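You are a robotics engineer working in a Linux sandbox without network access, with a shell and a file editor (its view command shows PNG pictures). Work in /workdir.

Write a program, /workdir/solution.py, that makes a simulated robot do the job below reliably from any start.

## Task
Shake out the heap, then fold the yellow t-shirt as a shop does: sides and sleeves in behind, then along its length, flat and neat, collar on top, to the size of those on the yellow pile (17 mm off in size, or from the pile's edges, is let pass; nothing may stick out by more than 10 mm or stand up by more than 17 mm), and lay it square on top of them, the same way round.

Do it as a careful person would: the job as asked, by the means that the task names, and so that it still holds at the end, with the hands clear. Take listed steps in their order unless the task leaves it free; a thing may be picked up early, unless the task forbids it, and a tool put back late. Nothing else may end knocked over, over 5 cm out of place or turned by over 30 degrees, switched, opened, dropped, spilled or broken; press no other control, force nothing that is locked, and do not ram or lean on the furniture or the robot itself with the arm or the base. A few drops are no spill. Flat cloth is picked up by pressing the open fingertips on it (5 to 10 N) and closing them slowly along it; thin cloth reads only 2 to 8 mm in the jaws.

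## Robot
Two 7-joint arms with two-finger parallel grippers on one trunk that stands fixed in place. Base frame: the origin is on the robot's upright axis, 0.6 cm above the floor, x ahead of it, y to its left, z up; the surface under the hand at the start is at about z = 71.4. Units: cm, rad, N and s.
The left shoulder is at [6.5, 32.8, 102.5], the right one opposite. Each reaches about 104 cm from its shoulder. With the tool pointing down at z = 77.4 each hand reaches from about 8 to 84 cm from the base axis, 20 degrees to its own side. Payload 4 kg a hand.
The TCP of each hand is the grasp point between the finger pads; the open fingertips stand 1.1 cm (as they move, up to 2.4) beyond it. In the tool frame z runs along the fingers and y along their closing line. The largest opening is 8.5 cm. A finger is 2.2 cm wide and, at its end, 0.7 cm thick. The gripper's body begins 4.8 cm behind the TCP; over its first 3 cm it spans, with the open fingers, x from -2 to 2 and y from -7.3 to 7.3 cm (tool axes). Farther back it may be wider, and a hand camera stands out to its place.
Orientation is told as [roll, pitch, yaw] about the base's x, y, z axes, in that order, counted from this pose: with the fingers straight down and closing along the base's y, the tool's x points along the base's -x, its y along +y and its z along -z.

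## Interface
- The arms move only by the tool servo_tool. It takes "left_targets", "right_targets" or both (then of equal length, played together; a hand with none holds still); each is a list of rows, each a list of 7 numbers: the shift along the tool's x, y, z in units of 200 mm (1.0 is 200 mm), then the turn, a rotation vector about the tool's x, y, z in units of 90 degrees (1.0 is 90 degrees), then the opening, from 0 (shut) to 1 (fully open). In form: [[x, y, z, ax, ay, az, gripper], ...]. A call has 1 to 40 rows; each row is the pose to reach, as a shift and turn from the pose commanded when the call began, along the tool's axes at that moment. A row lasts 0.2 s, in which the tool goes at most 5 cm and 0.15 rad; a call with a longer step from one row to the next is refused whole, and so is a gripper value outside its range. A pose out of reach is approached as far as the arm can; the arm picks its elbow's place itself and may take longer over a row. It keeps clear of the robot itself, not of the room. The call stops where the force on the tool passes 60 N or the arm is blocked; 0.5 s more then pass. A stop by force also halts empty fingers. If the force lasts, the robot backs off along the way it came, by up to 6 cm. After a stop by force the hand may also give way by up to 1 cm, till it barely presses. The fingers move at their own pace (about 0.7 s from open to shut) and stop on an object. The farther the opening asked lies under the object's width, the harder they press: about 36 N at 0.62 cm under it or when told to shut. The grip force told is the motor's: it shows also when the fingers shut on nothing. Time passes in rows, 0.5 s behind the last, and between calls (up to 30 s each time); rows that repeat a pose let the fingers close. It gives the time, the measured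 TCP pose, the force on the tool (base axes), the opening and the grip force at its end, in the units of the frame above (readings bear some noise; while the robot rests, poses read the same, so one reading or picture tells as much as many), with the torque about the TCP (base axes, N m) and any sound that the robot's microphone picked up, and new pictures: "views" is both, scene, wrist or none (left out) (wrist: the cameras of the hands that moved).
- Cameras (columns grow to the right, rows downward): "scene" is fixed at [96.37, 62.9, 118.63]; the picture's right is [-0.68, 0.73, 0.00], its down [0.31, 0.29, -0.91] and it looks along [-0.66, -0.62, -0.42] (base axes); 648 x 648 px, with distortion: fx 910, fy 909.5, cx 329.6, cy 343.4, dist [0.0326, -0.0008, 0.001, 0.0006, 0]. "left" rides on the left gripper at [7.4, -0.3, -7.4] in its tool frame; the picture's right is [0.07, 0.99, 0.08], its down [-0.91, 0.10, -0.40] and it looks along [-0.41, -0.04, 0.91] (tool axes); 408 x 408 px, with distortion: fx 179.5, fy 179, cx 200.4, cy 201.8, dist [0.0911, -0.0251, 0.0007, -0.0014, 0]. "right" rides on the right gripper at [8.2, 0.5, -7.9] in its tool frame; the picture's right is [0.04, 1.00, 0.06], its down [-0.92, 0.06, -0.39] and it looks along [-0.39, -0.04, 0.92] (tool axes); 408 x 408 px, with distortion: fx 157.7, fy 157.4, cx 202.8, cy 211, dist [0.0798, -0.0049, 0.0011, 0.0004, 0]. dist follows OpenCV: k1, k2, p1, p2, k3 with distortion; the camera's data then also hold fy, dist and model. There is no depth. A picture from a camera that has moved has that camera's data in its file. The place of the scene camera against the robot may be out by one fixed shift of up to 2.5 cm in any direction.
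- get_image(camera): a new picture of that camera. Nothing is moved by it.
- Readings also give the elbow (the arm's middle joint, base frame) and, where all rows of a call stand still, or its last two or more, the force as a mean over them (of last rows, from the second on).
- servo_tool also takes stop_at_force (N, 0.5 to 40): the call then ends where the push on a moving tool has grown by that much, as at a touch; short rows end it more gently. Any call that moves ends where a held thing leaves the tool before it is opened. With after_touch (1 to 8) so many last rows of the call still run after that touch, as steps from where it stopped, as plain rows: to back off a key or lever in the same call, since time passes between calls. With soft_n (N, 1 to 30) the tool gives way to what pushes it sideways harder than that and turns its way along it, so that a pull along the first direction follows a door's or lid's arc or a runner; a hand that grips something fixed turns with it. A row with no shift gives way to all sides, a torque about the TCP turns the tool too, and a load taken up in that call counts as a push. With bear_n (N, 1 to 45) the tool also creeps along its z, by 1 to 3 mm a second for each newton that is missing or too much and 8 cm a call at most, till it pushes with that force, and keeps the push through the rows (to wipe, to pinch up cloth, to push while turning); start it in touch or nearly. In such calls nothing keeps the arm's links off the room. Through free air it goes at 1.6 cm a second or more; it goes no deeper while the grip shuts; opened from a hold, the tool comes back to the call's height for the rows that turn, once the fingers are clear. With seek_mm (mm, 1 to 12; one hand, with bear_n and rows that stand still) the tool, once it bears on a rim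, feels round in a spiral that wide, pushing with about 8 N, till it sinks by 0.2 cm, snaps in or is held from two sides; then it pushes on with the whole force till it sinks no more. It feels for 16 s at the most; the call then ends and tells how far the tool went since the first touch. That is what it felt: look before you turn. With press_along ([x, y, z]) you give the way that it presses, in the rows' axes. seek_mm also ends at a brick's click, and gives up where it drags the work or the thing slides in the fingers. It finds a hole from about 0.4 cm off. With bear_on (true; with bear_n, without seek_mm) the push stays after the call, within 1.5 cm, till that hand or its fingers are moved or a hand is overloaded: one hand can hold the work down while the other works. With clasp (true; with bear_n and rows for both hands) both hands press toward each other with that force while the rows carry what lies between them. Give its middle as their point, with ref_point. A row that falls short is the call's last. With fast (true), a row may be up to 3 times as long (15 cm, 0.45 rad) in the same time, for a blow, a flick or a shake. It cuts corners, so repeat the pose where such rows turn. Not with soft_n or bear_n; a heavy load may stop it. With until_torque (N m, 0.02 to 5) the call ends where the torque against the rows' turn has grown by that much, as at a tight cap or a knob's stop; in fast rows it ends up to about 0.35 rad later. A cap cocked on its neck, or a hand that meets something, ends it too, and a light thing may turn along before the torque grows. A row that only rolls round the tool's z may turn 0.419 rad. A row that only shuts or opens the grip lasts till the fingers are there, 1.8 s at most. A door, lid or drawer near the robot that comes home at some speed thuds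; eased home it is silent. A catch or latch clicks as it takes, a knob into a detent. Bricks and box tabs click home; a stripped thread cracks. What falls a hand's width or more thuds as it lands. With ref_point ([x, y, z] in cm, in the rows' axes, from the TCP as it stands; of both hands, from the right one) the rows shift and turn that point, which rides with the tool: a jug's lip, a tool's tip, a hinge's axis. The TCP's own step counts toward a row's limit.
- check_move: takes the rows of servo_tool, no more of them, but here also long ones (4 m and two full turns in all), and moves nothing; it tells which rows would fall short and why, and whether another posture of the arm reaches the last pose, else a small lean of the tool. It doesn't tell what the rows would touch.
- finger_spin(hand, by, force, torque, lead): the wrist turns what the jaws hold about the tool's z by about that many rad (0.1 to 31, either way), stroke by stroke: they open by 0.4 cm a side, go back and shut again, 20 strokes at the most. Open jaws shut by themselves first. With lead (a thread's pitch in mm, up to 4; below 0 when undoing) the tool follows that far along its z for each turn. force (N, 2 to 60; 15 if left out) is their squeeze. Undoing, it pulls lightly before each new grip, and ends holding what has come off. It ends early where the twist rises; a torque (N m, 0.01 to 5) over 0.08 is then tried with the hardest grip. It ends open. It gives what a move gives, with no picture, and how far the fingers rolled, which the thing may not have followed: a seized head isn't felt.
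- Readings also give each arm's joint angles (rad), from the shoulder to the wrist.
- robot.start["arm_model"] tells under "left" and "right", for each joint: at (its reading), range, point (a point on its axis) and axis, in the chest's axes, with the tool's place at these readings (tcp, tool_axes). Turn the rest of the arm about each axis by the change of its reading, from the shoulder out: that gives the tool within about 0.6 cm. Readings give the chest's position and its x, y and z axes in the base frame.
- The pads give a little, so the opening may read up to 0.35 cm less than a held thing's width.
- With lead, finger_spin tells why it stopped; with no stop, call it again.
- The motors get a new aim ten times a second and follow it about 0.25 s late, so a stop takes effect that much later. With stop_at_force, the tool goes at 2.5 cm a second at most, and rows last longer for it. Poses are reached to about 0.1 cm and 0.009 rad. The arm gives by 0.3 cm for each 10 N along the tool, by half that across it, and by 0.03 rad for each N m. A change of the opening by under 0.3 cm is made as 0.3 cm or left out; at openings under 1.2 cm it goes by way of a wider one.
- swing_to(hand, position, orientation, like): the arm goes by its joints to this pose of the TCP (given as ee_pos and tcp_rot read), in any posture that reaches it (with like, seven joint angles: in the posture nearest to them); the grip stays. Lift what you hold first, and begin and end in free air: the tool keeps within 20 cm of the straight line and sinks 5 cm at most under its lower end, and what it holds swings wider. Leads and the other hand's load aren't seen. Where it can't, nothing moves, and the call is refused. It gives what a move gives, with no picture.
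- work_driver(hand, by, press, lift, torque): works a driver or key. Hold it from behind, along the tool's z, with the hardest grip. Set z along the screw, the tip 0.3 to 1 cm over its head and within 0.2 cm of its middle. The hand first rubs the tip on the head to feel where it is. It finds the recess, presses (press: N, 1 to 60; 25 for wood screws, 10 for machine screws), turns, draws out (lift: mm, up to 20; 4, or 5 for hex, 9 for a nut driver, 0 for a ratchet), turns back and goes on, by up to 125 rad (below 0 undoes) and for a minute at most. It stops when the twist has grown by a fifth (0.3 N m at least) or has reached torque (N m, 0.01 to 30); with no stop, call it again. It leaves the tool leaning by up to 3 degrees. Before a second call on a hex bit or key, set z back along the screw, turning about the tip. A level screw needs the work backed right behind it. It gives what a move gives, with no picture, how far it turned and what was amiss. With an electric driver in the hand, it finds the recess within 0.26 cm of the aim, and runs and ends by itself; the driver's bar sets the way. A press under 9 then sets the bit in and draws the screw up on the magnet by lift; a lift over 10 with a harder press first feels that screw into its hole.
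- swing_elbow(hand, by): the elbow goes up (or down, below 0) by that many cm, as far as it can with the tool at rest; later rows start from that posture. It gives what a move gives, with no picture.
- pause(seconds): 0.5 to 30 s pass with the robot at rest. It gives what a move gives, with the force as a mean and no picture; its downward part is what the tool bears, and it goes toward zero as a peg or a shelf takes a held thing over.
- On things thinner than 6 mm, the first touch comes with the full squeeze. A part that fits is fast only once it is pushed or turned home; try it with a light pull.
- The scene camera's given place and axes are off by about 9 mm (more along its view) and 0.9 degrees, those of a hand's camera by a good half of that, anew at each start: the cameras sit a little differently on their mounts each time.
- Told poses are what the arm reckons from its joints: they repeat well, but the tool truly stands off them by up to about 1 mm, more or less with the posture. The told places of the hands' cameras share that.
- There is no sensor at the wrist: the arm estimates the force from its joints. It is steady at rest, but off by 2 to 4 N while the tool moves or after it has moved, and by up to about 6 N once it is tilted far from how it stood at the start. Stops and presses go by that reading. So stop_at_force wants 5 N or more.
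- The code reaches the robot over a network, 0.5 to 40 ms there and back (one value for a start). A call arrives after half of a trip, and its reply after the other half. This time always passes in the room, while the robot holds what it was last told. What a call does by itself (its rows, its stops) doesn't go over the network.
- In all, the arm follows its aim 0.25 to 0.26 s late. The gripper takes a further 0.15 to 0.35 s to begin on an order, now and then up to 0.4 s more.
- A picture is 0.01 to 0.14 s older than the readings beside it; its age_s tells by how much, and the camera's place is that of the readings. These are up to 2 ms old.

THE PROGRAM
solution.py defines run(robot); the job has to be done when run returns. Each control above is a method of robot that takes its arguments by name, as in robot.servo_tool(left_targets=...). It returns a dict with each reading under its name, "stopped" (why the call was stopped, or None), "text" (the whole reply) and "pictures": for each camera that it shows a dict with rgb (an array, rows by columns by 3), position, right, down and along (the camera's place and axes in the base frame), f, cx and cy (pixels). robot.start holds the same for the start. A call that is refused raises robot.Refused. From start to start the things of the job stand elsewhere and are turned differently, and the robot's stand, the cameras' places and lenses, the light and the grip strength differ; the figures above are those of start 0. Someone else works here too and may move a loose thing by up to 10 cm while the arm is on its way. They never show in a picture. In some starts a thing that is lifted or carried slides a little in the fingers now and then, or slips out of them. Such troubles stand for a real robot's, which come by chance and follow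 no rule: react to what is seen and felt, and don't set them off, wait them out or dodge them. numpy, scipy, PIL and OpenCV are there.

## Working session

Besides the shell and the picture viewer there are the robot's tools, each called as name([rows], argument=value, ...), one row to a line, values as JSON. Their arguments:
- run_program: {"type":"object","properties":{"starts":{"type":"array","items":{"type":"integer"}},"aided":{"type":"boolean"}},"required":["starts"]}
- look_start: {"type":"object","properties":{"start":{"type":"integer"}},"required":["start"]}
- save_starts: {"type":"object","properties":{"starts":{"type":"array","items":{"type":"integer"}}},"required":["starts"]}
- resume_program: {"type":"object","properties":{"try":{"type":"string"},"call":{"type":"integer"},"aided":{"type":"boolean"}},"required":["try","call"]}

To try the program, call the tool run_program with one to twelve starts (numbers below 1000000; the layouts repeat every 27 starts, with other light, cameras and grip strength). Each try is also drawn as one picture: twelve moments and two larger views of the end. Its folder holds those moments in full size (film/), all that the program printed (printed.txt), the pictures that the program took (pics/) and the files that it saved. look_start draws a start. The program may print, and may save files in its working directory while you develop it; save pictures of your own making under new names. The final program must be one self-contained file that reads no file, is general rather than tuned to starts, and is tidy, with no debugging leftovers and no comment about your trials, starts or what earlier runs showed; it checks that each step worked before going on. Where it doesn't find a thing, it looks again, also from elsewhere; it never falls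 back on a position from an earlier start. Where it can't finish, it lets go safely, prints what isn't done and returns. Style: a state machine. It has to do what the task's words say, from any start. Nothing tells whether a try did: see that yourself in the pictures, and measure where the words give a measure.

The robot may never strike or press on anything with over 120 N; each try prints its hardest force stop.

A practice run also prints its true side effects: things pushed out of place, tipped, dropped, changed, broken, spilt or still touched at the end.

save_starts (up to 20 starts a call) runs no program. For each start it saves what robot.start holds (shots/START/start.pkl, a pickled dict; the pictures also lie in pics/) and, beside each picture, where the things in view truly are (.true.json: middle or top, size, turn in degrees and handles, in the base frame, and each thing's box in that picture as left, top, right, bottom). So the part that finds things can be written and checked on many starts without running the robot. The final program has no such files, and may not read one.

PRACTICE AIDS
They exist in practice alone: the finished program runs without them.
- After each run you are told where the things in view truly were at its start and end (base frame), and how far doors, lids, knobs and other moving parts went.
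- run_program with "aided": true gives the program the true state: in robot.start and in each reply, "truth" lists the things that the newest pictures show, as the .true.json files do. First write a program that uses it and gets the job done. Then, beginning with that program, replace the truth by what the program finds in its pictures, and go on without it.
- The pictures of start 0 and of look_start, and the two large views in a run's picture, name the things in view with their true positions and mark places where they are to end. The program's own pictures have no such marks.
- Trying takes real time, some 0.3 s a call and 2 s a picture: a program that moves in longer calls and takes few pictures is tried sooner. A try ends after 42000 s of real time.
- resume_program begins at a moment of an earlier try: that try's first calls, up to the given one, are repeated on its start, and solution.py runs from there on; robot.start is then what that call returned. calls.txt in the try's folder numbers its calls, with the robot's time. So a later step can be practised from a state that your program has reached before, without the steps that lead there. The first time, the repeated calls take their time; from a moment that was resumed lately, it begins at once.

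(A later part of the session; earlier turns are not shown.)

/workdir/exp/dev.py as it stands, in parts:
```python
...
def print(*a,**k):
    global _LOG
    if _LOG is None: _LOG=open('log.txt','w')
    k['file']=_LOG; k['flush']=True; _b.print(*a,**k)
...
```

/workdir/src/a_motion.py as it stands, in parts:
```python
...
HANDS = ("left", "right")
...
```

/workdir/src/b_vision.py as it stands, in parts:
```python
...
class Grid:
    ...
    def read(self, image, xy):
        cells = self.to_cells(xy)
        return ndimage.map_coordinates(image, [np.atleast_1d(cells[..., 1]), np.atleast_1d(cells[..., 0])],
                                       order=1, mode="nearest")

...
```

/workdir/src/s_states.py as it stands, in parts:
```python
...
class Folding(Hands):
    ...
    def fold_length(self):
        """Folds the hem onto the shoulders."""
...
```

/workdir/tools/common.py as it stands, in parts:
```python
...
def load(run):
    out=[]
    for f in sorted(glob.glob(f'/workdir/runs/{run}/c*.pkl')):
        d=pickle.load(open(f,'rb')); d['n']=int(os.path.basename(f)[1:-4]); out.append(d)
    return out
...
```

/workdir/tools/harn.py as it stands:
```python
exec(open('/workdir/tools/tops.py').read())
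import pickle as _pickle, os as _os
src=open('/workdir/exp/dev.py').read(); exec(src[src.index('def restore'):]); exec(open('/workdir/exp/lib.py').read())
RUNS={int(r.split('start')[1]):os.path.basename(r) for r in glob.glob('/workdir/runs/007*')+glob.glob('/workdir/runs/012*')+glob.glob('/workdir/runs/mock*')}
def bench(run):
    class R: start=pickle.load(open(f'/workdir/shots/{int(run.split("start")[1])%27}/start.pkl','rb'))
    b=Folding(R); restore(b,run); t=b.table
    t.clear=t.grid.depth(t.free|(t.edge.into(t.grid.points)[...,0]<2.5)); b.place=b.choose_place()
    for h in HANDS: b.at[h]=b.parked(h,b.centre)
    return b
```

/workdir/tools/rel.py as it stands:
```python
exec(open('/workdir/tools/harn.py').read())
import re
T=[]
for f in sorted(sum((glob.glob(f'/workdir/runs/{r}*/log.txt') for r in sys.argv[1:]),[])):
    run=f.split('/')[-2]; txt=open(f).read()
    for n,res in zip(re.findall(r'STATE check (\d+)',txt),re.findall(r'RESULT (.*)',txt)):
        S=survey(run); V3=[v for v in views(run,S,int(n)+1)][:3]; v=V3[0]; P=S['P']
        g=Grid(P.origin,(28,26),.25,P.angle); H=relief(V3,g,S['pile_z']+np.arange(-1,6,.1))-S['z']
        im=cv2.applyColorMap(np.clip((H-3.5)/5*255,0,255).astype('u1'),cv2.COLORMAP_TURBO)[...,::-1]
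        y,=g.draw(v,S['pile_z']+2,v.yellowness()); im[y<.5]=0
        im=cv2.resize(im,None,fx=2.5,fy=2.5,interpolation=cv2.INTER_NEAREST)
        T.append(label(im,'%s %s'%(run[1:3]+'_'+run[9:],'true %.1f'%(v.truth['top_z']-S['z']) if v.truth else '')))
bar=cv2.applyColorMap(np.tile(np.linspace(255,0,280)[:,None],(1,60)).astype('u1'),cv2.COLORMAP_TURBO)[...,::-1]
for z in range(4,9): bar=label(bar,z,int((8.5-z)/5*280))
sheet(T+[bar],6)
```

```bash
cd /workdir && cat tools/joints.py | head -30; sed -n '140p' runs/024_start86/calls.txt | cut -c1-600; cat > /tmp/wr.py <<'E'
exec(open('/workdir/tools/harn.py').read())
R=[]
for f in glob.glob('/workdir/runs/02[34]*/c*.pkl')+glob.glob('/workdir/runs/019*/c*.pkl'):
    s=pickle.load(open(f,'rb'))['state']
    for h in HANDS:
        ax=Rotation.from_euler('xyz',s[h+'_tcp_rot']).as_matrix()*[-1,1,-1]; w=np.array(s[h+'_ee_pos'])-31*ax[:,2]; e=np.array(s[h+'_elbow'])
        L=np.linspace(w,e,10); r=np.linalg.norm(L[:,:2],axis=1)
        R.append((r.min(),f[14:],h,w.round(0),e.round(0),s[h+'_joint angles']))
for r in sorted(R,key=lambda r:r[0])[:14]: print(*r)
E
python3 /tmp/wr.py; python3 - <<'E'
import pickle
s=pickle.load(open('/workdir/runs/024_start86/c139.pkl','rb'))['state']; print(s['left_joint angles'],s['left_elbow'])
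E
ls runs/024_start86/film; ls runs | tail -15
```

```text
exec(open('/workdir/tools/harn.py').read())
run=sys.argv[1]; lo,hi=map(int,sys.argv[2:4]); b=bench(run)
print(b.arm['left'].limits,b.arm['left'].shoulder,b.arm['left'].upper,b.arm['left'].fore,b.arm['left'].hand)
for d in load(run):
    if lo<=d['n']<=hi:
        b.reading=d['state']; o=[]
        for h in HANDS:
            p=b.measured(h); o+=[p[:3].round(0),np.array(d['state'][h+'_joint angles']),b.arm[h].joints(p)[[0,1,4,5]] if b.arm[h].joints(p) is not None else None,'|']
        print(d['n'],*o)
140 294.1 s servo_tool
4.957035404352081 024_start88/c285.pkl right [ 23.  20. 105.] [  4.   3. 124.] [1.653, 1.035, 0.735, 1.457, 0.129, 0.374, -1.272]
5.362098469815711 019_start22/c274.pkl right [ 25.  20. 104.] [  2.   5. 120.] [1.691, 1.122, 0.913, 1.443, -0.171, 0.34, -1.112]
5.3799721188868626 019_start16/c247.pkl right [ 24.  19. 103.] [  3.   5. 121.] [1.676, 1.103, 0.838, 1.491, 0.447, 0.391, -1.752]
6.254294524564702 024_start89/c145.pkl right [ 24.  19. 100.] [  3.   5. 120.] [1.656, 1.131, 0.768, 1.492, 0.218, 0.321, -1.887]
6.451054177419377 024_start95/c146.pkl right [ 24.  17. 100.] [  5.   4. 122.] [1.621, 1.079, 0.688, 1.555, 0.424, 0.384, -1.955]
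6.55640907814636 024_start95/c141.pkl right [20. 23. 97.] [  1.   7. 116.] [1.723, 1.236, 0.803, 1.372, 0.648, 0.358, -1.866]
6.697178510387789 023_start55/c286.pkl right [ 24.  21. 101.] [ -0.   7. 115.] [1.749, 1.257, 1.044, 1.395, -0.201, 0.328, -1.269]
6.884366347021343 023_start54/c165.pkl right [ 29.  16. 103.] [  2.   7. 117.] [1.689, 1.215, 1.084, 1.536, -0.33, 0.374, -1.03]
7.343582232126226 024_start91/c140.pkl right [15. 23. 93.] [  4.   6. 117.] [1.642, 1.201, 0.429, 1.381, -1.737, -0.813, 0.646]
7.577611760970602 024_start89/c140.pkl right [20. 25. 96.] [ -1.   8. 111.] [1.761, 1.346, 0.939, 1.264, 0.449, 0.311, -1.798]
8.023091673413685 024_start83/c229.pkl right [ 23.  21. 104.] [  7.   3. 124.] [1.55, 1.023, 0.539, 1.415, -0.202, 0.066, -1.075]
8.093954534095184 024_start89/c142.pkl right [24. 21. 96.] [  4.   7. 116.] [1.628, 1.23, 0.749, 1.391, 0.206, 0.339, -1.925]
8.350580818122772 024_start81/c244.pkl right [23. 21. 94.] [ -2.   8. 107.] [1.784, 1.443, 1.119, 1.403, 0.318, 0.497, -1.611]
8.366152042605968 024_start95/c143.pkl right [24. 19. 96.] [  6.   6. 118.] [1.593, 1.178, 0.665, 1.461, 0.414, 0.391, -1.988]
[0.88, 1.353, -0.389, 0.445, 0.325, 1.185, 0.459] [32.6, 1.77, 111.8]
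00_0s.png
01_44s.png
02_92s.png
03_123s.png
04_175s.png
05_223s.png
06_278s.png
07_370s.png
08_412s.png
09_452s.png
10_513s.png
11_563s.png
024_start89
024_start91
024_start93
024_start95
024_start96
mock_start10
mock_start13
mock_start17
mock_start19
mock_start22
mock_start24
mock_start25
mock_start5
mock_start6
mock_start7
```

```bash
cd /workdir && python3 tools/rel.py 024 && cp view/a.png view/b.png; python3 - <<'E'
from PIL import Image
import glob
fs=[f'/workdir/runs/024_start{s}/film/' for s in (88,96,93,89,100,83)]
ims=[Image.open(sorted(glob.glob(f+'*.png'))[-1]) for f in fs]
print([i.size for i in ims])
E
ls runs/024_start88/*.png runs/024_start88/pics | tail -8; cat tools/both.py; cat tools/big.py
```

```text
[(640, 400), (640, 400), (640, 400), (640, 400), (640, 400), (640, 400)]
358_scene.json
358_scene.png
361_right.json
361_right.png
364_right.json
364_right.png
367_right.json
367_right.png
exec(open('/workdir/tools/tops.py').read())
def tiles(run,lo,hi,scene=True,size=(56,64),cell=.2,kmin=.6):
    S=survey(run); ims={}
    for v in views(run,S,lo):
        if v.n>hi: break
        onpile=np.linalg.norm(v.position[:2]-S['P'].origin)<14 or v.position[2]-S['z']<40 and np.linalg.norm((v.position+v.tool_axes[:,2]*(S['pile_z']-v.position[2])/v.tool_axes[2,2])[:2]-S['P'].origin)<6
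        G,im=top(v,S,size=np.array(size)/(1.7 if onpile else 1),cell=cell/(1.7 if onpile else 1),centre=S['P'].origin if onpile else S['centre']+0*S['E'].ahead,dz=4.5 if onpile else .5); marks(G,im,v); ims[v.n]=label(im,f'{run[9:]}#{v.n} {v.truth and v.truth["lies_open"]} {v.truth and round(v.truth["top_z"]-S["z"],1)}')
    for d in load(run) if scene else []:
        if 'scene' in d['pictures'] and lo<=d['n']<=hi:
            v=View(d['pictures']['scene'],Eye(),None); st=d['state']; P=[np.array(st[h+'_ee_pos']) for h in HANDS if st[h+'_ee_pos'][2]<S['z']+16 or st[h+'_opening']<1.5]
            t=next((t for t in d['truth'] or [] if t['name']=='yellow t-shirt'),None)
            P=np.array(P+(t['corners'] if t else [np.r_[S['centre'],S['z']]])); uv=np.clip(v.pixels(P),0,648); c=(uv.min(0)+uv.max(0))/2; W,H=int(size[1]/cell),int(size[0]/cell)
            k=min(max((np.ptp(uv[:,0])+70)/W,(np.ptp(uv[:,1])+70)/H,kmin),648/W); c=np.clip(c,[k*W/2,k*H/2],[648-k*W/2,648-k*H/2])
            im=cv2.warpAffine(v.rgb,np.array([[k,0,c[0]-k*W/2],[0,k,c[1]-k*H/2]]),(W,H),flags=cv2.WARP_INVERSE_MAP|cv2.INTER_LINEAR)
            ims[d['n']]=label(np.clip(im*min(1.7,125/im.mean()),0,255).astype('u1'),d['n'])
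    return [ims[k] for k in sorted(ims)]
if __name__=='__main__':
    T=[]
    for a in sys.argv[2:]:
        st,r=a.split(':'); T+=tiles(f'{sys.argv[1]}_start{st}',*map(int,r.rstrip('w').split('-')),not r.endswith('w'))
    sheet(T,min(len(T),5))
exec(open('/workdir/tools/both.py').read().split("if __name__")[0])
# big.py RUN n n n ... ; RUN like 014_start2 ; may be repeated
T=[]; size=(36,40)
for a in sys.argv[1:]:
    if 'start' in a: run=a; S=survey(run); continue
    n=int(a); d=pickle.load(open(f'/workdir/runs/{run}/c{n:03d}.pkl','rb'))
    if 'scene' in d['pictures']: T+=tiles(run,n,n,True,size,.1,.4)
    else:
        v=next(views(run,S,n)); c=v.truth['centre']; k=1.35 if v.truth['lies_open']>.42 else .85
        G,im=top(v,S,np.array(size)*k+.01,.1*k,c,c[2]-S['z']+.5); marks(G,im,v); T.append(label(im,f'{run}#{n} top {v.truth["top_z"]-S["z"]:.1f} mean {c[2]-S["z"]:.1f}'))
sheet(T,min(4,len(T)))
```

View /workdir/view/b.png

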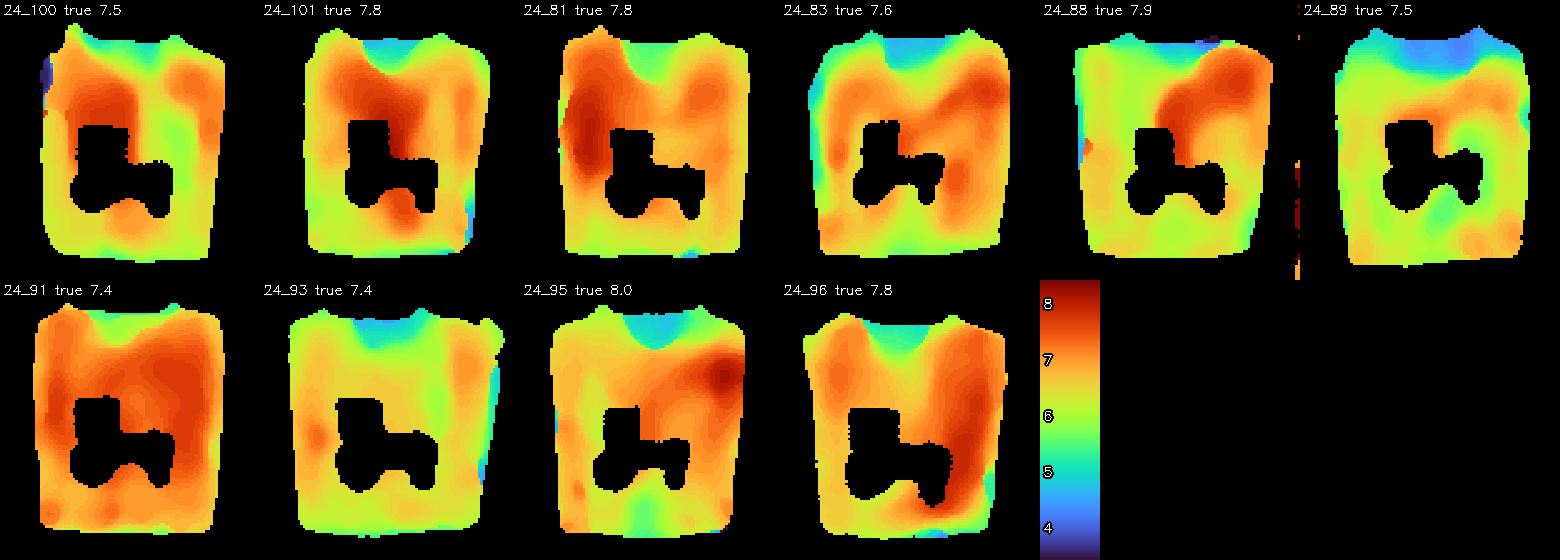

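```bash
cd /workdir && python3 tools/both.py 024 88:310-331 96:241-262 93:202-223
```

```text
(no output)
```

View /workdir/view/a.png

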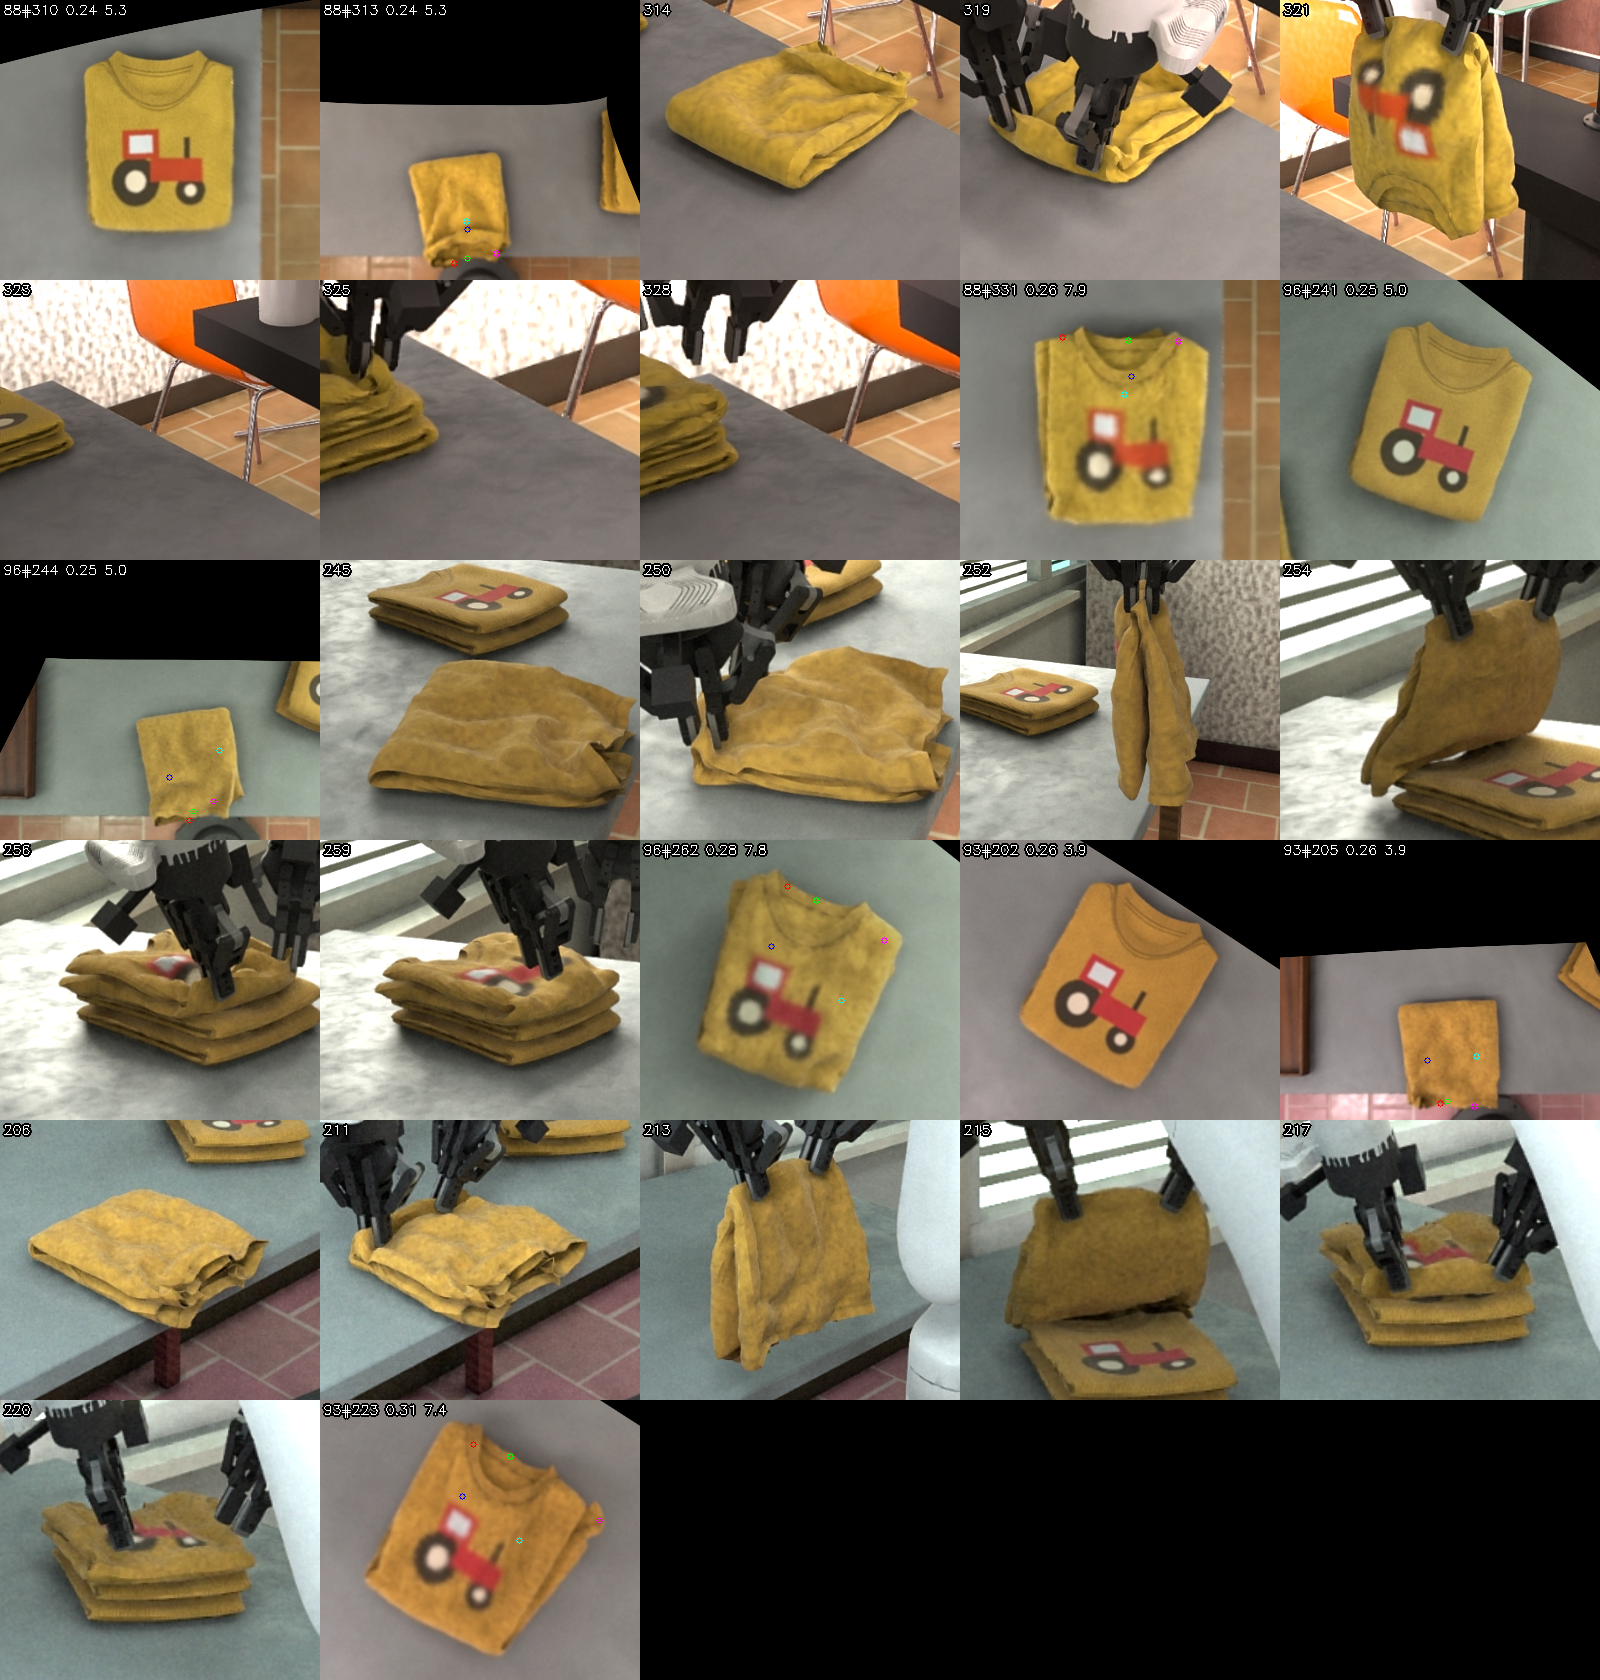

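```bash
cd /workdir && cat > tools/flaps.py <<'E'
exec(open('/workdir/tools/harn.py').read())
import re
for f in sorted(sum((glob.glob(f'/workdir/runs/{r}*/log.txt') for r in sys.argv[1:]),[])):
    txt=open(f).read()
    for m in re.finditer(r'STATE fold_length(.*?)STATE (check|recover)',txt,re.S):
        if m[2]!='check': continue
        o=[];t=0;last=None
        for l in m[1].split('\n'):
            k=re.search(r' t=([\d.]+)',l)
            if k: t=float(k[1])
            if l.startswith('STATE'): o.append('||'); t0=t
            k=re.search(r'truth (\[\[.*\]\]) neck (\[.*?\])',l)
            if k:
                c=np.array(eval(k[1])); s='%.1f/%.0f'%(np.linalg.norm(c[0]-c[3]),np.linalg.norm(c[1]-c[2]))
                if s!=last: o.append('%s@%.0f'%(s,t%100))
                last=s
        print(f[14:-8],*o)
E
python3 tools/flaps.py 023 024; grep -A45 'STATE stack' runs/024_start93/log.txt | cut -c1-200
```

```text
023_start54 32.5/32@25 20.0/16@29 11.7/10@32 12.0/10@35 || 11.2/17@63 8.5/15@68 9.0/15@72
023_start55 31.7/32@2 19.3/19@6 10.8/12@9 10.9/12@11 || 10.9/13@32 10.7/14@36 8.4/14@42 8.7/14@44 9.0/15@47
023_start56 34.8/32@18 20.4/18@22 2.8/11@25 2.6/11@28 || 2.7/13@55 1.0/12@60 1.8/12@63 2.0/13@66
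023_start57 29.4/31@2 21.1/23@5 11.6/13@9 14.5/15@12 || 14.2/15@31 14.3/15@34 14.0/13@39 14.3/13@41
023_start60 34.9/33@73 22.3/19@76 6.4/9@79 6.6/9@82 || 6.5/9@0 6.4/10@4 5.4/9@10 5.7/9@12 6.0/9@16
023_start64 28.7/33@40 20.9/20@44 14.5/10@47 17.2/12@50 || 17.3/12@69 16.2/11@72 14.8/9@77 15.3/10@79 15.2/10@82
023_start67 31.4/33@18 20.0/19@21 12.5/10@24 12.8/10@27 || 13.9/11@53 12.8/10@58 13.1/11@61
023_start74 32.6/33@11 20.8/20@15 9.2/14@18 9.3/14@21 || 9.2/14@42 9.5/14@45 8.3/13@50 8.5/13@53 8.4/13@56
024_start100 34.6/33@85 22.1/22@88 8.4/8@90 8.2/10@93 || 8.0/10@17 6.4/9@20 5.6/7@26 5.8/8@28 6.1/8@32
024_start101 31.1/33@5 21.7/17@9 8.6/8@13 9.3/9@16 || 9.0/9@37 8.1/9@40 6.7/10@46 7.1/10@48
024_start81 30.3/32@70 20.7/20@74 11.7/13@76 14.6/13@79 || 14.6/12@99 15.4/13@2 13.6/11@7 13.8/12@10 13.9/13@12
024_start83 31.1/30@27 16.2/18@30 5.0/11@33 5.4/13@35 || 5.5/12@55 5.4/13@58 5.2/11@64 5.0/12@66
024_start88 32.5/34@54 19.8/21@57 6.4/5@60 8.7/8@62 || 9.0/7@85 9.1/7@88 9.3/6@94 9.7/7@96 9.9/7@98
024_start89 33.4/31@74 19.6/16@78 7.5/9@81 7.4/9@84 || 7.3/10@3 8.4/11@6 8.0/11@11 8.0/10@14 8.1/11@17
024_start91 32.7/32@94 21.1/19@97 10.7/8@0 12.1/9@3 || 12.2/9@26 11.6/10@30 11.2/9@35 11.4/9@38 11.5/9@41
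024_start93 30.7/33@72 18.2/22@77 11.0/12@81 12.0/13@84 || 12.2/13@8 13.1/16@11 12.5/16@17
024_start95 32.1/32@80 19.4/20@84 6.9/11@88 7.4/11@90 || 7.3/11@14 9.4/12@18 8.3/10@23 8.0/11@25 8.2/11@28
024_start96 28.5/33@96 27.4/33@9 20.6/17@13 14.1/10@17 15.1/10@19 || 15.0/10@42 16.1/13@45 14.4/13@50 15.1/13@52 15.0/13@55
STATE stack 199
   #200 servo_tool l18 r18 {'fast': True} t=388.5 real=3803 | l [65.44, 6.1, 101.45] F[1.3, -1.3, -0.7] o=8.51 | r [43.43, -51.4, 106.68] F[-0.9, -2.6, 2.8] o=2.49
   #201 pause  {'seconds': 0.5} t=389.5 real=3804 | l [65.46, 6.11, 101.5] F[1.2, -0.5, 3.4] o=8.51 | r [43.46, -51.35, 106.67] F[-1.2, -2.3, 3.2] o=2.49
   #202 get_image  {'camera': 'left'} t= real=3804
      truth [[36.1, 32.5, 72.1], [37.1, 25.7, 72.5], [44.0, 36.8, 73.1], [46.9, 27.4, 73.5]] neck [36.9, 31.1, 71.6] open 0.26 top 76.0 
   #203 servo_tool l4 r4 {'fast': True} t=391.4 real=3806 | l [43.82, 32.38, 108.14] F[-0.6, -1.4, 0.7] o=8.51 | r [47.74, -29.85, 106.55] F[-0.6, -4.4, 1.3] o=2.49
   #204 pause  {'seconds': 0.5} t=392.5 real=3807 | l [43.87, 32.28, 108.18] F[1.7, -2.7, 0.3] o=8.51 | r [47.74, -29.88, 106.57] F[1.0, -4.6, 1.2] o=2.49
   #205 get_image  {'camera': 'left'} t= real=3807
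      truth [[36.1, 32.5, 72.1], [37.1, 25.7, 72.5], [44.0, 36.8, 73.1], [46.9, 27.4, 73.5]] neck [36.9, 31.1, 71.6] open 0.26 top 76.0 
   #206 get_image  {'camera': 'scene'} t= real=3808
      truth [[36.1, 32.5, 72.1], [37.1, 25.7, 72.5], [44.0, 36.8, 73.1], [46.9, 27.4, 73.5]] neck [36.9, 31.1, 71.6] open 0.26 top 76.0 
PACKET 21.389521058845382 18.204950556329408 0.5886137530101028 [(-8, -9.7, 9.4), (-4, -9.4, 9.4), (0, -9.1, 9.2), (4, -8.9, 9.2), (8, -8.7, 8.7)]
PLAN 0.80 20 ('right', array([57.08, 30.06, 72.69, -1.59, -0.09,  0.5 ]), array([-1.3 , -0.13,  0.47]), array([-1.61,  0.12,  0.5 ])) ('left', array([54.11, 40.36, 72.15,  2.13, -0.09, -0.06]), array(
   #207 servo_tool l9 r9 {'fast': True} t=397.6 real=3813 | l [54.27, 40.54, 90.14] F[-0.2, -1.4, 0.2] o=4.88 | r [57.24, 28.92, 89.97] F[-0.7, -3.0, 2.1] o=4.88
   #208 servo_tool l6 r6  t=399.3 real=3827 | l [54.3, 40.48, 74.99] F[0.9, -1.0, 2.8] o=4.88 | r [57.4, 28.69, 75.35] F[-0.6, -3.9, 3.1] o=4.88
   #209 servo_tool r5 l5 {'bear_n': 8} t=400.8 real=3857 | l [54.28, 40.47, 74.67] F[0.0, -1.2, 8.1] o=4.88 | r [57.36, 28.95, 74.95] F[-1.7, -3.8, 3.5] o=4.88
   #210 servo_tool r6 l6  t=408.2 real=4068 | l [52.69, 39.44, 75.39] F[1.8, -1.0, 5.7] o=0.64 | r [55.43, 29.03, 75.76] F[-0.8, -4.1, 3.3] o=0.64
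   #211 get_image  {'camera': 'scene'} t= real=4070
      truth [[36.3, 33.0, 72.1], [37.5, 25.6, 72.5], [44.2, 37.0, 73.1], [47.2, 27.6, 73.5]] neck [37.1, 31.4, 71.9] open 0.24 top 75.8 
   #212 servo_tool l12 r12  t=411.3 real=4131 | l [35.31, 35.19, 99.3] F[1.8, -0.6, 0.9] o=0.64 | r [38.42, 24.44, 99.6] F[-2.7, -3.3, 3.2] o=0.64
   #213 get_image  {'camera': 'scene'} t= real=4132
      truth [[34.7, 34.7, 78.7], [38.7, 19.8, 78.7], [35.7, 34.1, 85.9], [38.0, 24.8, 86.7]] neck [38.9, 31.8, 78.2] open 0.1 top 99.6 
   #214 servo_tool l25 r25  t=417.0 real=4232 | l [77.17, 7.73, 91.11] F[0.5, -0.9, 1.8] o=0.59 | r [73.97, -3.68, 91.19] F[-0.7, -1.8, 1.1] o=0.59
   #215 get_image  {'camera': 'scene'} t= real=4234
      truth [[86.8, 4.8, 75.0], [80.3, -10.5, 73.7], [82.2, 4.4, 78.7], [77.6, -2.9, 78.6]] neck [86.5, 0.6, 73.5] open 0.17 top 91.2 
   #216 servo_tool l9 r9  t=419.4 real=4288 | l [67.11, 11.22, 80.09] F[2.1, -1.7, 5.4] o=0.64 | r [63.47, -0.16, 80.16] F[0.5, -4.8, 4.8] o=0.64
   #217 get_image  {'camera': 'scene'} t= real=4290
      truth [[83.9, 6.0, 77.3], [78.1, -10.3, 78.0], [77.7, 5.9, 77.6], [74.0, -1.6, 76.8]] neck [83.7, 1.2, 76.5] open 0.28 top 80.3 
   #218 servo_tool r1 l1  t=421.0 real=4320 | l [67.02, 11.23, 79.82] F[1.2, -0.1, -0.6] o=2.53 | r [63.44, -0.17, 80.06] F[-0.3, -3.8, 3.6] o=2.53
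   #219 servo_tool l5 r5  t=422.6 real=4344 | l [64.39, 12.7, 83.79] F[2.8, -0.6, 0.3] o=2.53 | r [60.44, 0.2, 84.1] F[-1.8, 0.2, 0.2] o=2.53
   #220 get_image  {'camera': 'scene'} t= real=4345
      truth [[83.8, 6.0, 77.3], [78.2, -10.4, 77.7], [77.6, 6.0, 77.6], [73.9, -1.6, 76.8]] neck [83.4, 1.4, 76.5] open 0.31 top 79.5 
STATE check 220
   #221 servo_tool l8 r8 {'fast': True} t=425.8 real=4348 | l [65.59, 5.96, 109.34] F[1.6, -1.7, 2.0] o=8.51 | r [43.97, -51.54, 106.47] F[-1.0, -4.7, 1.5] o=2.53
   #222 pause  {'seconds': 0.5} t=426.9 real=4348 | l [65.59, 5.96, 109.33] F[1.9, -1.9, 2.0] o=8.51 | r [43.97, -51.54, 106.46] F[-1.0, -4.9, 1.5] o=2.53
   #223 get_image  {'camera': 'left'} t= real=4349
      truth [[83.8, 6.0, 77.3], [78.2, -10.4, 77.7], [77.6, 6.0, 77.6], [73.9, -1.6, 76.8]] neck [83.4, 1.4, 76.5] open 0.31 top 79.5 
   #224 servo_tool l2 r2 {'fast': True} t=428.6 real=4350 | l [70.52, 12.12, 101.82] F[0.9, -2.2, 0.7] o=8.51 | r [43.9, -51.64, 106.45] F[-1.4, -3.6, 2.5] o=2.53
   #225 pause  {'seconds': 0.5} t=429.6 real=4351 | l [70.52, 12.12, 101.79] F[0.8, -2.0, 0.8] o=8.51 | r [43.91, -51.63, 106.47] F[-1.4, -3.5, 2.5] o=2.53
   #226 get_image  {'camera': 'left'} t= real=4351
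      truth [[83.8, 6.0, 77.3], [78.2, -10.4, 77.7], [77.6, 6.0, 77.6], [73.9, -1.6, 76.8]] neck [83.4, 1.4, 76.5] open 0.31 top 79.5 
   #227 servo_tool l2 r2 {'fast': True} t=431.4 real=4353 | l [64.32, -1.67, 101.67] F[0.3, -1.9, 1.9] o=8.51 | r [43.93, -51.58, 106.48] F[-0.3, -3.7, 1.5] o=2.53
   #228 pause  {'seconds': 0.5} t=432.4 real=4353 | l [64.32, -1.68, 101.67] F[0.2, -2.0, 1.9] o=8.51 | r [43.93, -51.58, 106.47] F[-0.4, -3.7, 1.4] o=2.53
   #229 get_image  {'camera': 'left'} t= real=4354
      truth [[83.8, 6.0, 77.3], [78.2, -10.4, 77.7], [77.6, 6.0, 77.6], [73.9, -1.6, 76.8]] neck [83.4, 1.4, 76.5] open 0.31 top 79.5 
RESULT [-0.06 -0.07] -2.2532617979565877 23.001051641100958 19.78250479163843 1.962944743972555 0.928680062743954 0.7787599563598633 HEIGHT 6.593168497614371 7.093168497614371 65.00000000000001 [-2.67
```

```bash
cd /workdir && sed -i 's/c\[0\]-c\[3\]/c[0]-c[1]/; s/c\[1\]-c\[2\]/c[2]-c[3]/' tools/flaps.py; python3 tools/flaps.py 023 024
```

```text
023_start54 6.0/10@25 6.2/10@29 9.1/10@32 9.3/10@35 || 9.5/10@59 15.9/10@63 12.5/10@68 12.9/10@72 13.0/10@75
023_start55 4.1/8@2 2.9/8@6 7.6/9@9 || 8.0/9@32 11.2/9@36 10.3/9@42 10.8/9@44 11.0/9@47
023_start56 7.9/5@18 7.2/5@22 9.7/5@25 9.7/4@28 || 9.9/5@52 13.2/5@55 12.6/4@60 12.5/4@63 12.7/4@66
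023_start57 11.7/8@2 12.4/8@5 11.5/8@9 13.6/8@12 || 13.9/8@31 15.9/8@34 16.0/8@39 15.9/8@41 15.8/8@46
023_start60 7.2/4@73 6.8/4@76 10.5/4@79 9.9/4@82 || 10.3/4@0 13.9/4@4 12.2/5@10 13.1/4@12 12.8/4@16
023_start64 8.1/9@40 9.1/9@47 10.2/9@50 || 10.9/8@69 14.2/8@72 13.9/8@77 14.2/8@79 14.1/8@82
023_start67 6.2/9@18 4.5/9@21 4.3/9@24 3.7/9@27 || 4.1/9@50 10.6/9@53 12.4/8@58 13.3/8@61 13.2/8@63
023_start74 6.5/9@11 6.6/9@15 11.3/9@18 10.4/9@21 || 10.6/9@42 13.3/8@45 12.1/7@50 12.8/7@53 13.0/7@56
024_start100 2.4/4@85 3.3/4@88 3.4/4@90 4.1/4@93 || 4.4/4@17 6.9/5@20 7.1/6@26 7.4/5@28 7.5/6@32
024_start101 4.0/4@5 6.9/4@9 9.0/4@13 6.6/4@16 || 6.4/4@37 8.6/5@40 9.0/5@46 9.2/5@48 9.4/4@51
024_start81 7.7/11@70 5.8/11@74 7.9/11@76 7.4/11@79 || 7.6/11@99 11.7/11@2 10.8/10@7 11.1/10@10
024_start83 3.6/4@27 4.0/4@30 4.1/4@33 5.5/4@35 || 5.8/4@55 11.8/4@58 12.4/2@64 13.2/3@66
024_start88 8.1/2@54 7.8/2@57 7.9/2@60 8.7/2@62 || 9.0/2@85 12.5/2@88 13.4/3@94 13.5/2@96 13.8/2@98
024_start89 4.2/6@74 3.6/6@78 5.6/6@81 || 6.0/6@3 11.1/6@6 11.6/5@11 11.5/5@14 11.8/5@17
024_start91 4.1/10@94 2.9/10@97 3.9/10@0 4.3/10@3 || 4.5/10@26 7.1/10@30 7.7/10@35 8.1/10@38 8.2/10@41
024_start93 6.5/9@72 5.1/9@77 6.2/10@81 6.9/10@84 || 7.5/10@8 15.4/10@11 16.7/9@17 17.3/8@19
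024_start95 3.3/6@80 2.8/6@84 3.0/6@88 4.3/6@90 || 4.9/6@14 11.4/6@18 11.0/5@23 11.5/5@25 11.7/5@28
024_start96 4.7/11@96 3.8/11@9 6.0/11@13 7.7/11@17 5.9/11@19 || 6.3/11@42 11.9/11@45 12.7/11@50 13.3/11@52 13.1/10@55
```

```bash
cd /workdir && python3 tools/both.py 024 81:96-133w 102:97-151w 83:134-221w 100:200-236w
```

```text
(no output)
```

View /workdir/view/a.png

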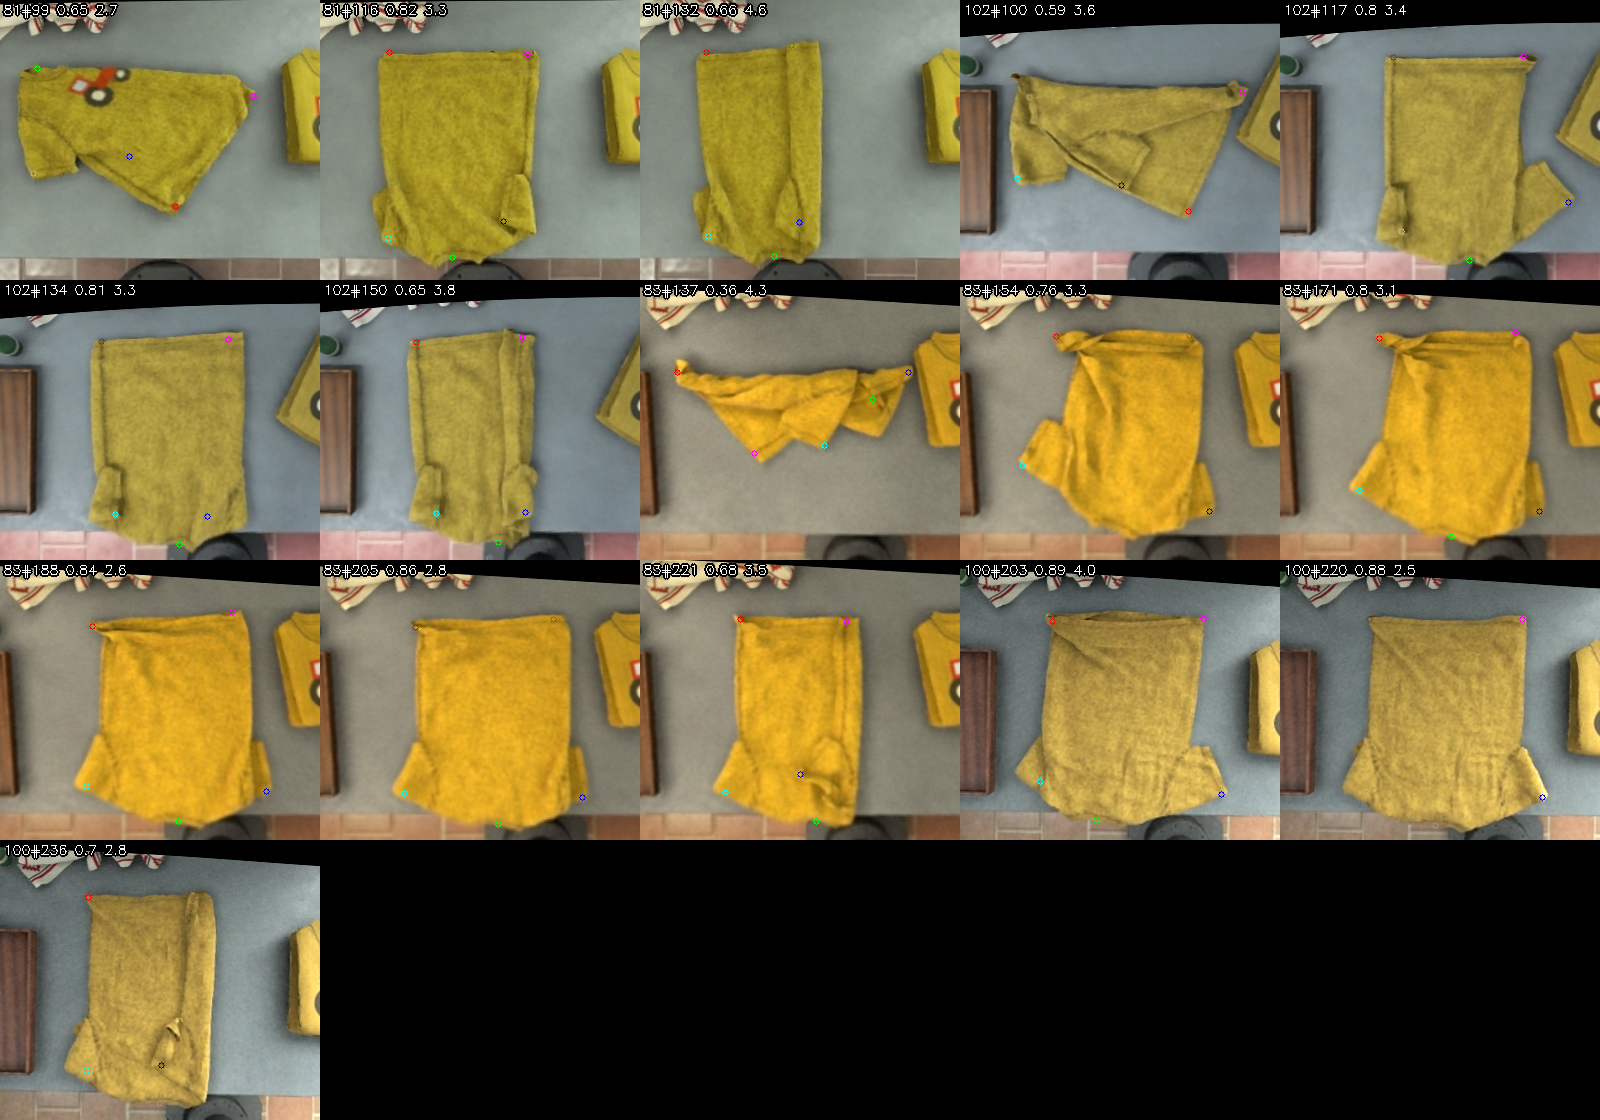

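```bash
cd /workdir && python3 tools/big.py 024_start102 285 286 291 297 299 301 304 310; grep -A32 'STATE fold_length' runs/024_start102/log.txt | grep -v truth | cut -c1-330;  grep centre runs/024_start102/log.txt; python3 tools/pinches.py 024 fold_length
```

```text
STATE fold_length 286
PLAN 2.05 20 ('right', array([78.25, 32.04, 72.36,  0.76,  0.61,  0.67]), array([ 1.84, -0.33,  1.22]), array([ 2.91, -0.73,  0.48])) ('left', array([75.34, 44.13, 71.66,  2.13,  0.08, -0.25]), array([ 1.84,  0.09, -0.34]), array([ 1.55,  0.08, -0.34]))
   #287 servo_tool l9 r9 {'fast': True} t=521.8 real=4852 | l [75.0, 44.72, 89.33] F[0.5, 1.8, -1.8] o=5.35 | r [77.14, 30.61, 88.33] F[-3.7, 0.5, -1.0] o=5.35
   #288 servo_tool l6 r6  t=523.7 real=4863 | l [75.0, 44.74, 74.26] F[-0.6, 2.7, -2.3] o=5.35 | r [76.72, 30.18, 73.92] F[-3.7, -0.4, 1.8] o=5.35
   #289 servo_tool r5 l5 {'bear_n': 8} t=525.2 real=4881 | l [75.16, 44.71, 73.94] F[-1.4, 3.8, 7.5] o=5.45 | r [76.98, 30.44, 73.87] F[-4.4, -1.4, 4.3] o=5.4
   #290 servo_tool r6 l6  t=533.2 real=5000 | l [73.39, 43.3, 74.55] F[1.2, 1.1, -1.8] o=0.41 | r [75.4, 32.01, 74.42] F[-3.5, 0.1, -1.3] o=0.19
   #291 get_image  {'camera': 'scene'} t= real=5002
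MISSED ['right']
   #292 servo_tool r1  t=534.4 real=5015 | r [75.39, 32.0, 74.43] F[-3.2, -0.1, -1.0] o=1.99
   #293 servo_tool r1  t=535.9 real=5028 | r [75.44, 31.98, 76.49] F[-2.9, -0.7, -1.7] o=1.99
   #294 servo_tool r4  t=537.3 real=5044 | r [76.29, 30.55, 74.04] F[-2.8, -0.3, -1.0] o=6.17
   #295 servo_tool r5 {'bear_n': 8} t=538.8 real=5060 | r [76.73, 31.02, 73.81] F[-3.4, -2.0, 1.7] o=6.17
   #296 servo_tool r6  t=546.3 real=5143 | r [75.04, 32.69, 74.56] F[-2.9, 0.1, -1.3] o=0.31
   #297 get_image  {'camera': 'scene'} t= real=5145
   #298 servo_tool l18 r18  t=550.7 real=5194 | l [55.74, 38.71, 88.91] F[-0.3, 2.6, 0.0] o=0.36 | r [58.87, 27.33, 88.62] F[-2.8, 0.5, -2.4] o=0.29
   #299 get_image  {'camera': 'scene'} t= real=5195
   #300 servo_tool l16 r16  t=555.4 real=5248 | l [38.76, 34.0, 75.72] F[1.0, 2.5, -2.5] o=0.36 | r [42.15, 23.14, 75.92] F[-0.3, 0.3, -0.6] o=0.29
   #301 get_image  {'camera': 'scene'} t= real=5249
   #302 servo_tool r1 l1  t=557.5 real=5268 | l [38.78, 34.01, 75.65] F[-0.4, 2.6, -2.8] o=2.47 | r [42.15, 23.14, 75.92] F[-0.4, 0.2, -0.8] o=2.47
   #303 servo_tool l4 r4  t=558.8 real=5279 | l [36.73, 34.08, 79.64] F[-2.7, 2.4, -0.3] o=2.47 | r [40.43, 22.09, 79.89] F[-1.8, 0.1, -0.9] o=2.47
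   #304 get_image  {'camera': 'scene'} t= real=5280
STATE stack 304
   #305 servo_tool l18 r18 {'fast': True} t=563.9 real=5285 | l [65.91, 6.55, 100.6] F[-0.1, 3.0, 0.0] o=8.52 | r [43.65, -51.3, 105.99] F[-1.3, 0.3, 1.0] o=2.47
   #306 pause  {'seconds': 0.5} t=564.9 real=5286 | l [65.91, 6.55, 100.6] F[0.0, 2.9, 0.0] o=8.52 | r [43.66, -51.3, 105.99] F[-1.2, 0.3, 1.0] o=2.47
   #307 get_image  {'camera': 'left'} t= real=5287
   #308 servo_tool l4 r4 {'fast': True} t=567.6 real=5288 | l [42.29, 29.41, 105.1] F[-0.7, 2.8, -1.9] o=8.52 | r [47.8, -30.37, 105.86] F[-0.5, -0.3, 1.1] o=2.47
   #309 pause  {'seconds': 0.5} t=568.6 real=5289 | l [42.29, 29.41, 105.09] F[-0.9, 2.8, -2.0] o=8.52 | r [47.8, -30.38, 105.86] F[-0.5, -0.3, 1.2] o=2.47
centre [59.84 37.27] [22.61  6.43] z 71.55577275595901 pile [73.31  3.41] -15.163719480078537 74.93563658462222 place [39.    3.93] 0.0
81 256 fold_length  l lean 0.60 dF  7.2 z -0.16  0.26 o 0.49>0.46 | r lean 0.60 dF  5.0 z -0.04  0.43 o 0.42>0.42
83 241 fold_length  l lean 0.26 dF 10.5 z -0.06  0.35 o 0.36>0.36 | r lean 0.75 dF  7.6 z  0.11  0.53 o 0.41>0.36
88 298 fold_length  l lean 0.26 dF  6.0 z -0.05  0.40 o 0.40>0.40 | r lean 0.75 dF  3.4 z  0.05  0.43 o 0.56>0.35
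89 152 fold_length  l lean 0.36 dF  7.8 z -0.06  0.40 o 0.53>0.53 | r lean 0.75 dF -0.8 z  0.02  0.42 o 0.36>0.36
91 154 fold_length  l lean 0.26 dF  0.7 z  0.09  0.51 o 0.40>0.40 | r lean 0.80 dF  0.8 z  0.07  0.52 o 0.40>0.40
93 190 fold_length  l lean 0.26 dF  5.6 z -0.04  0.44 o 0.59>0.40 | r lean 0.90 dF  2.3 z  0.15  0.56 o 0.33>0.29
95 153 fold_length  l lean 0.26 dF  7.1 z -0.08  0.37 o 0.45>0.45 | r lean 0.65 dF  6.0 z -0.07  0.40 o 0.35>0.35
96 223 fold_length  l lean 0.07 dF  6.6 z -0.03  0.43 o 0.36>- | r lean 1.00 dF  4.9 z -0.08  0.33 o 0.23>2.03
96 229 fold_length  r lean 1.00 dF  5.0 z -0.08  0.34 o 0.29>0.20
100 257 fold_length  l lean 0.50 dF  5.8 z -0.00  0.40 o 0.61>0.58 | r lean 0.51 dF  5.1 z -0.03  0.42 o 0.43>0.40
101 176 fold_length  l lean 0.06 dF 10.4 z -0.04  0.40 o 0.36>0.36 | r lean 0.91 dF  5.4 z  0.04  0.41 o 0.32>0.32
102 289 fold_length  l lean 0.26 dF  9.8 z -0.03  0.39 o 0.41>- | r lean 0.89 dF  2.5 z  0.02  0.39 o 0.19>1.99
102 295 fold_length  r lean 0.90 dF  3.0 z  0.05  0.46 o 0.31>0.29
```

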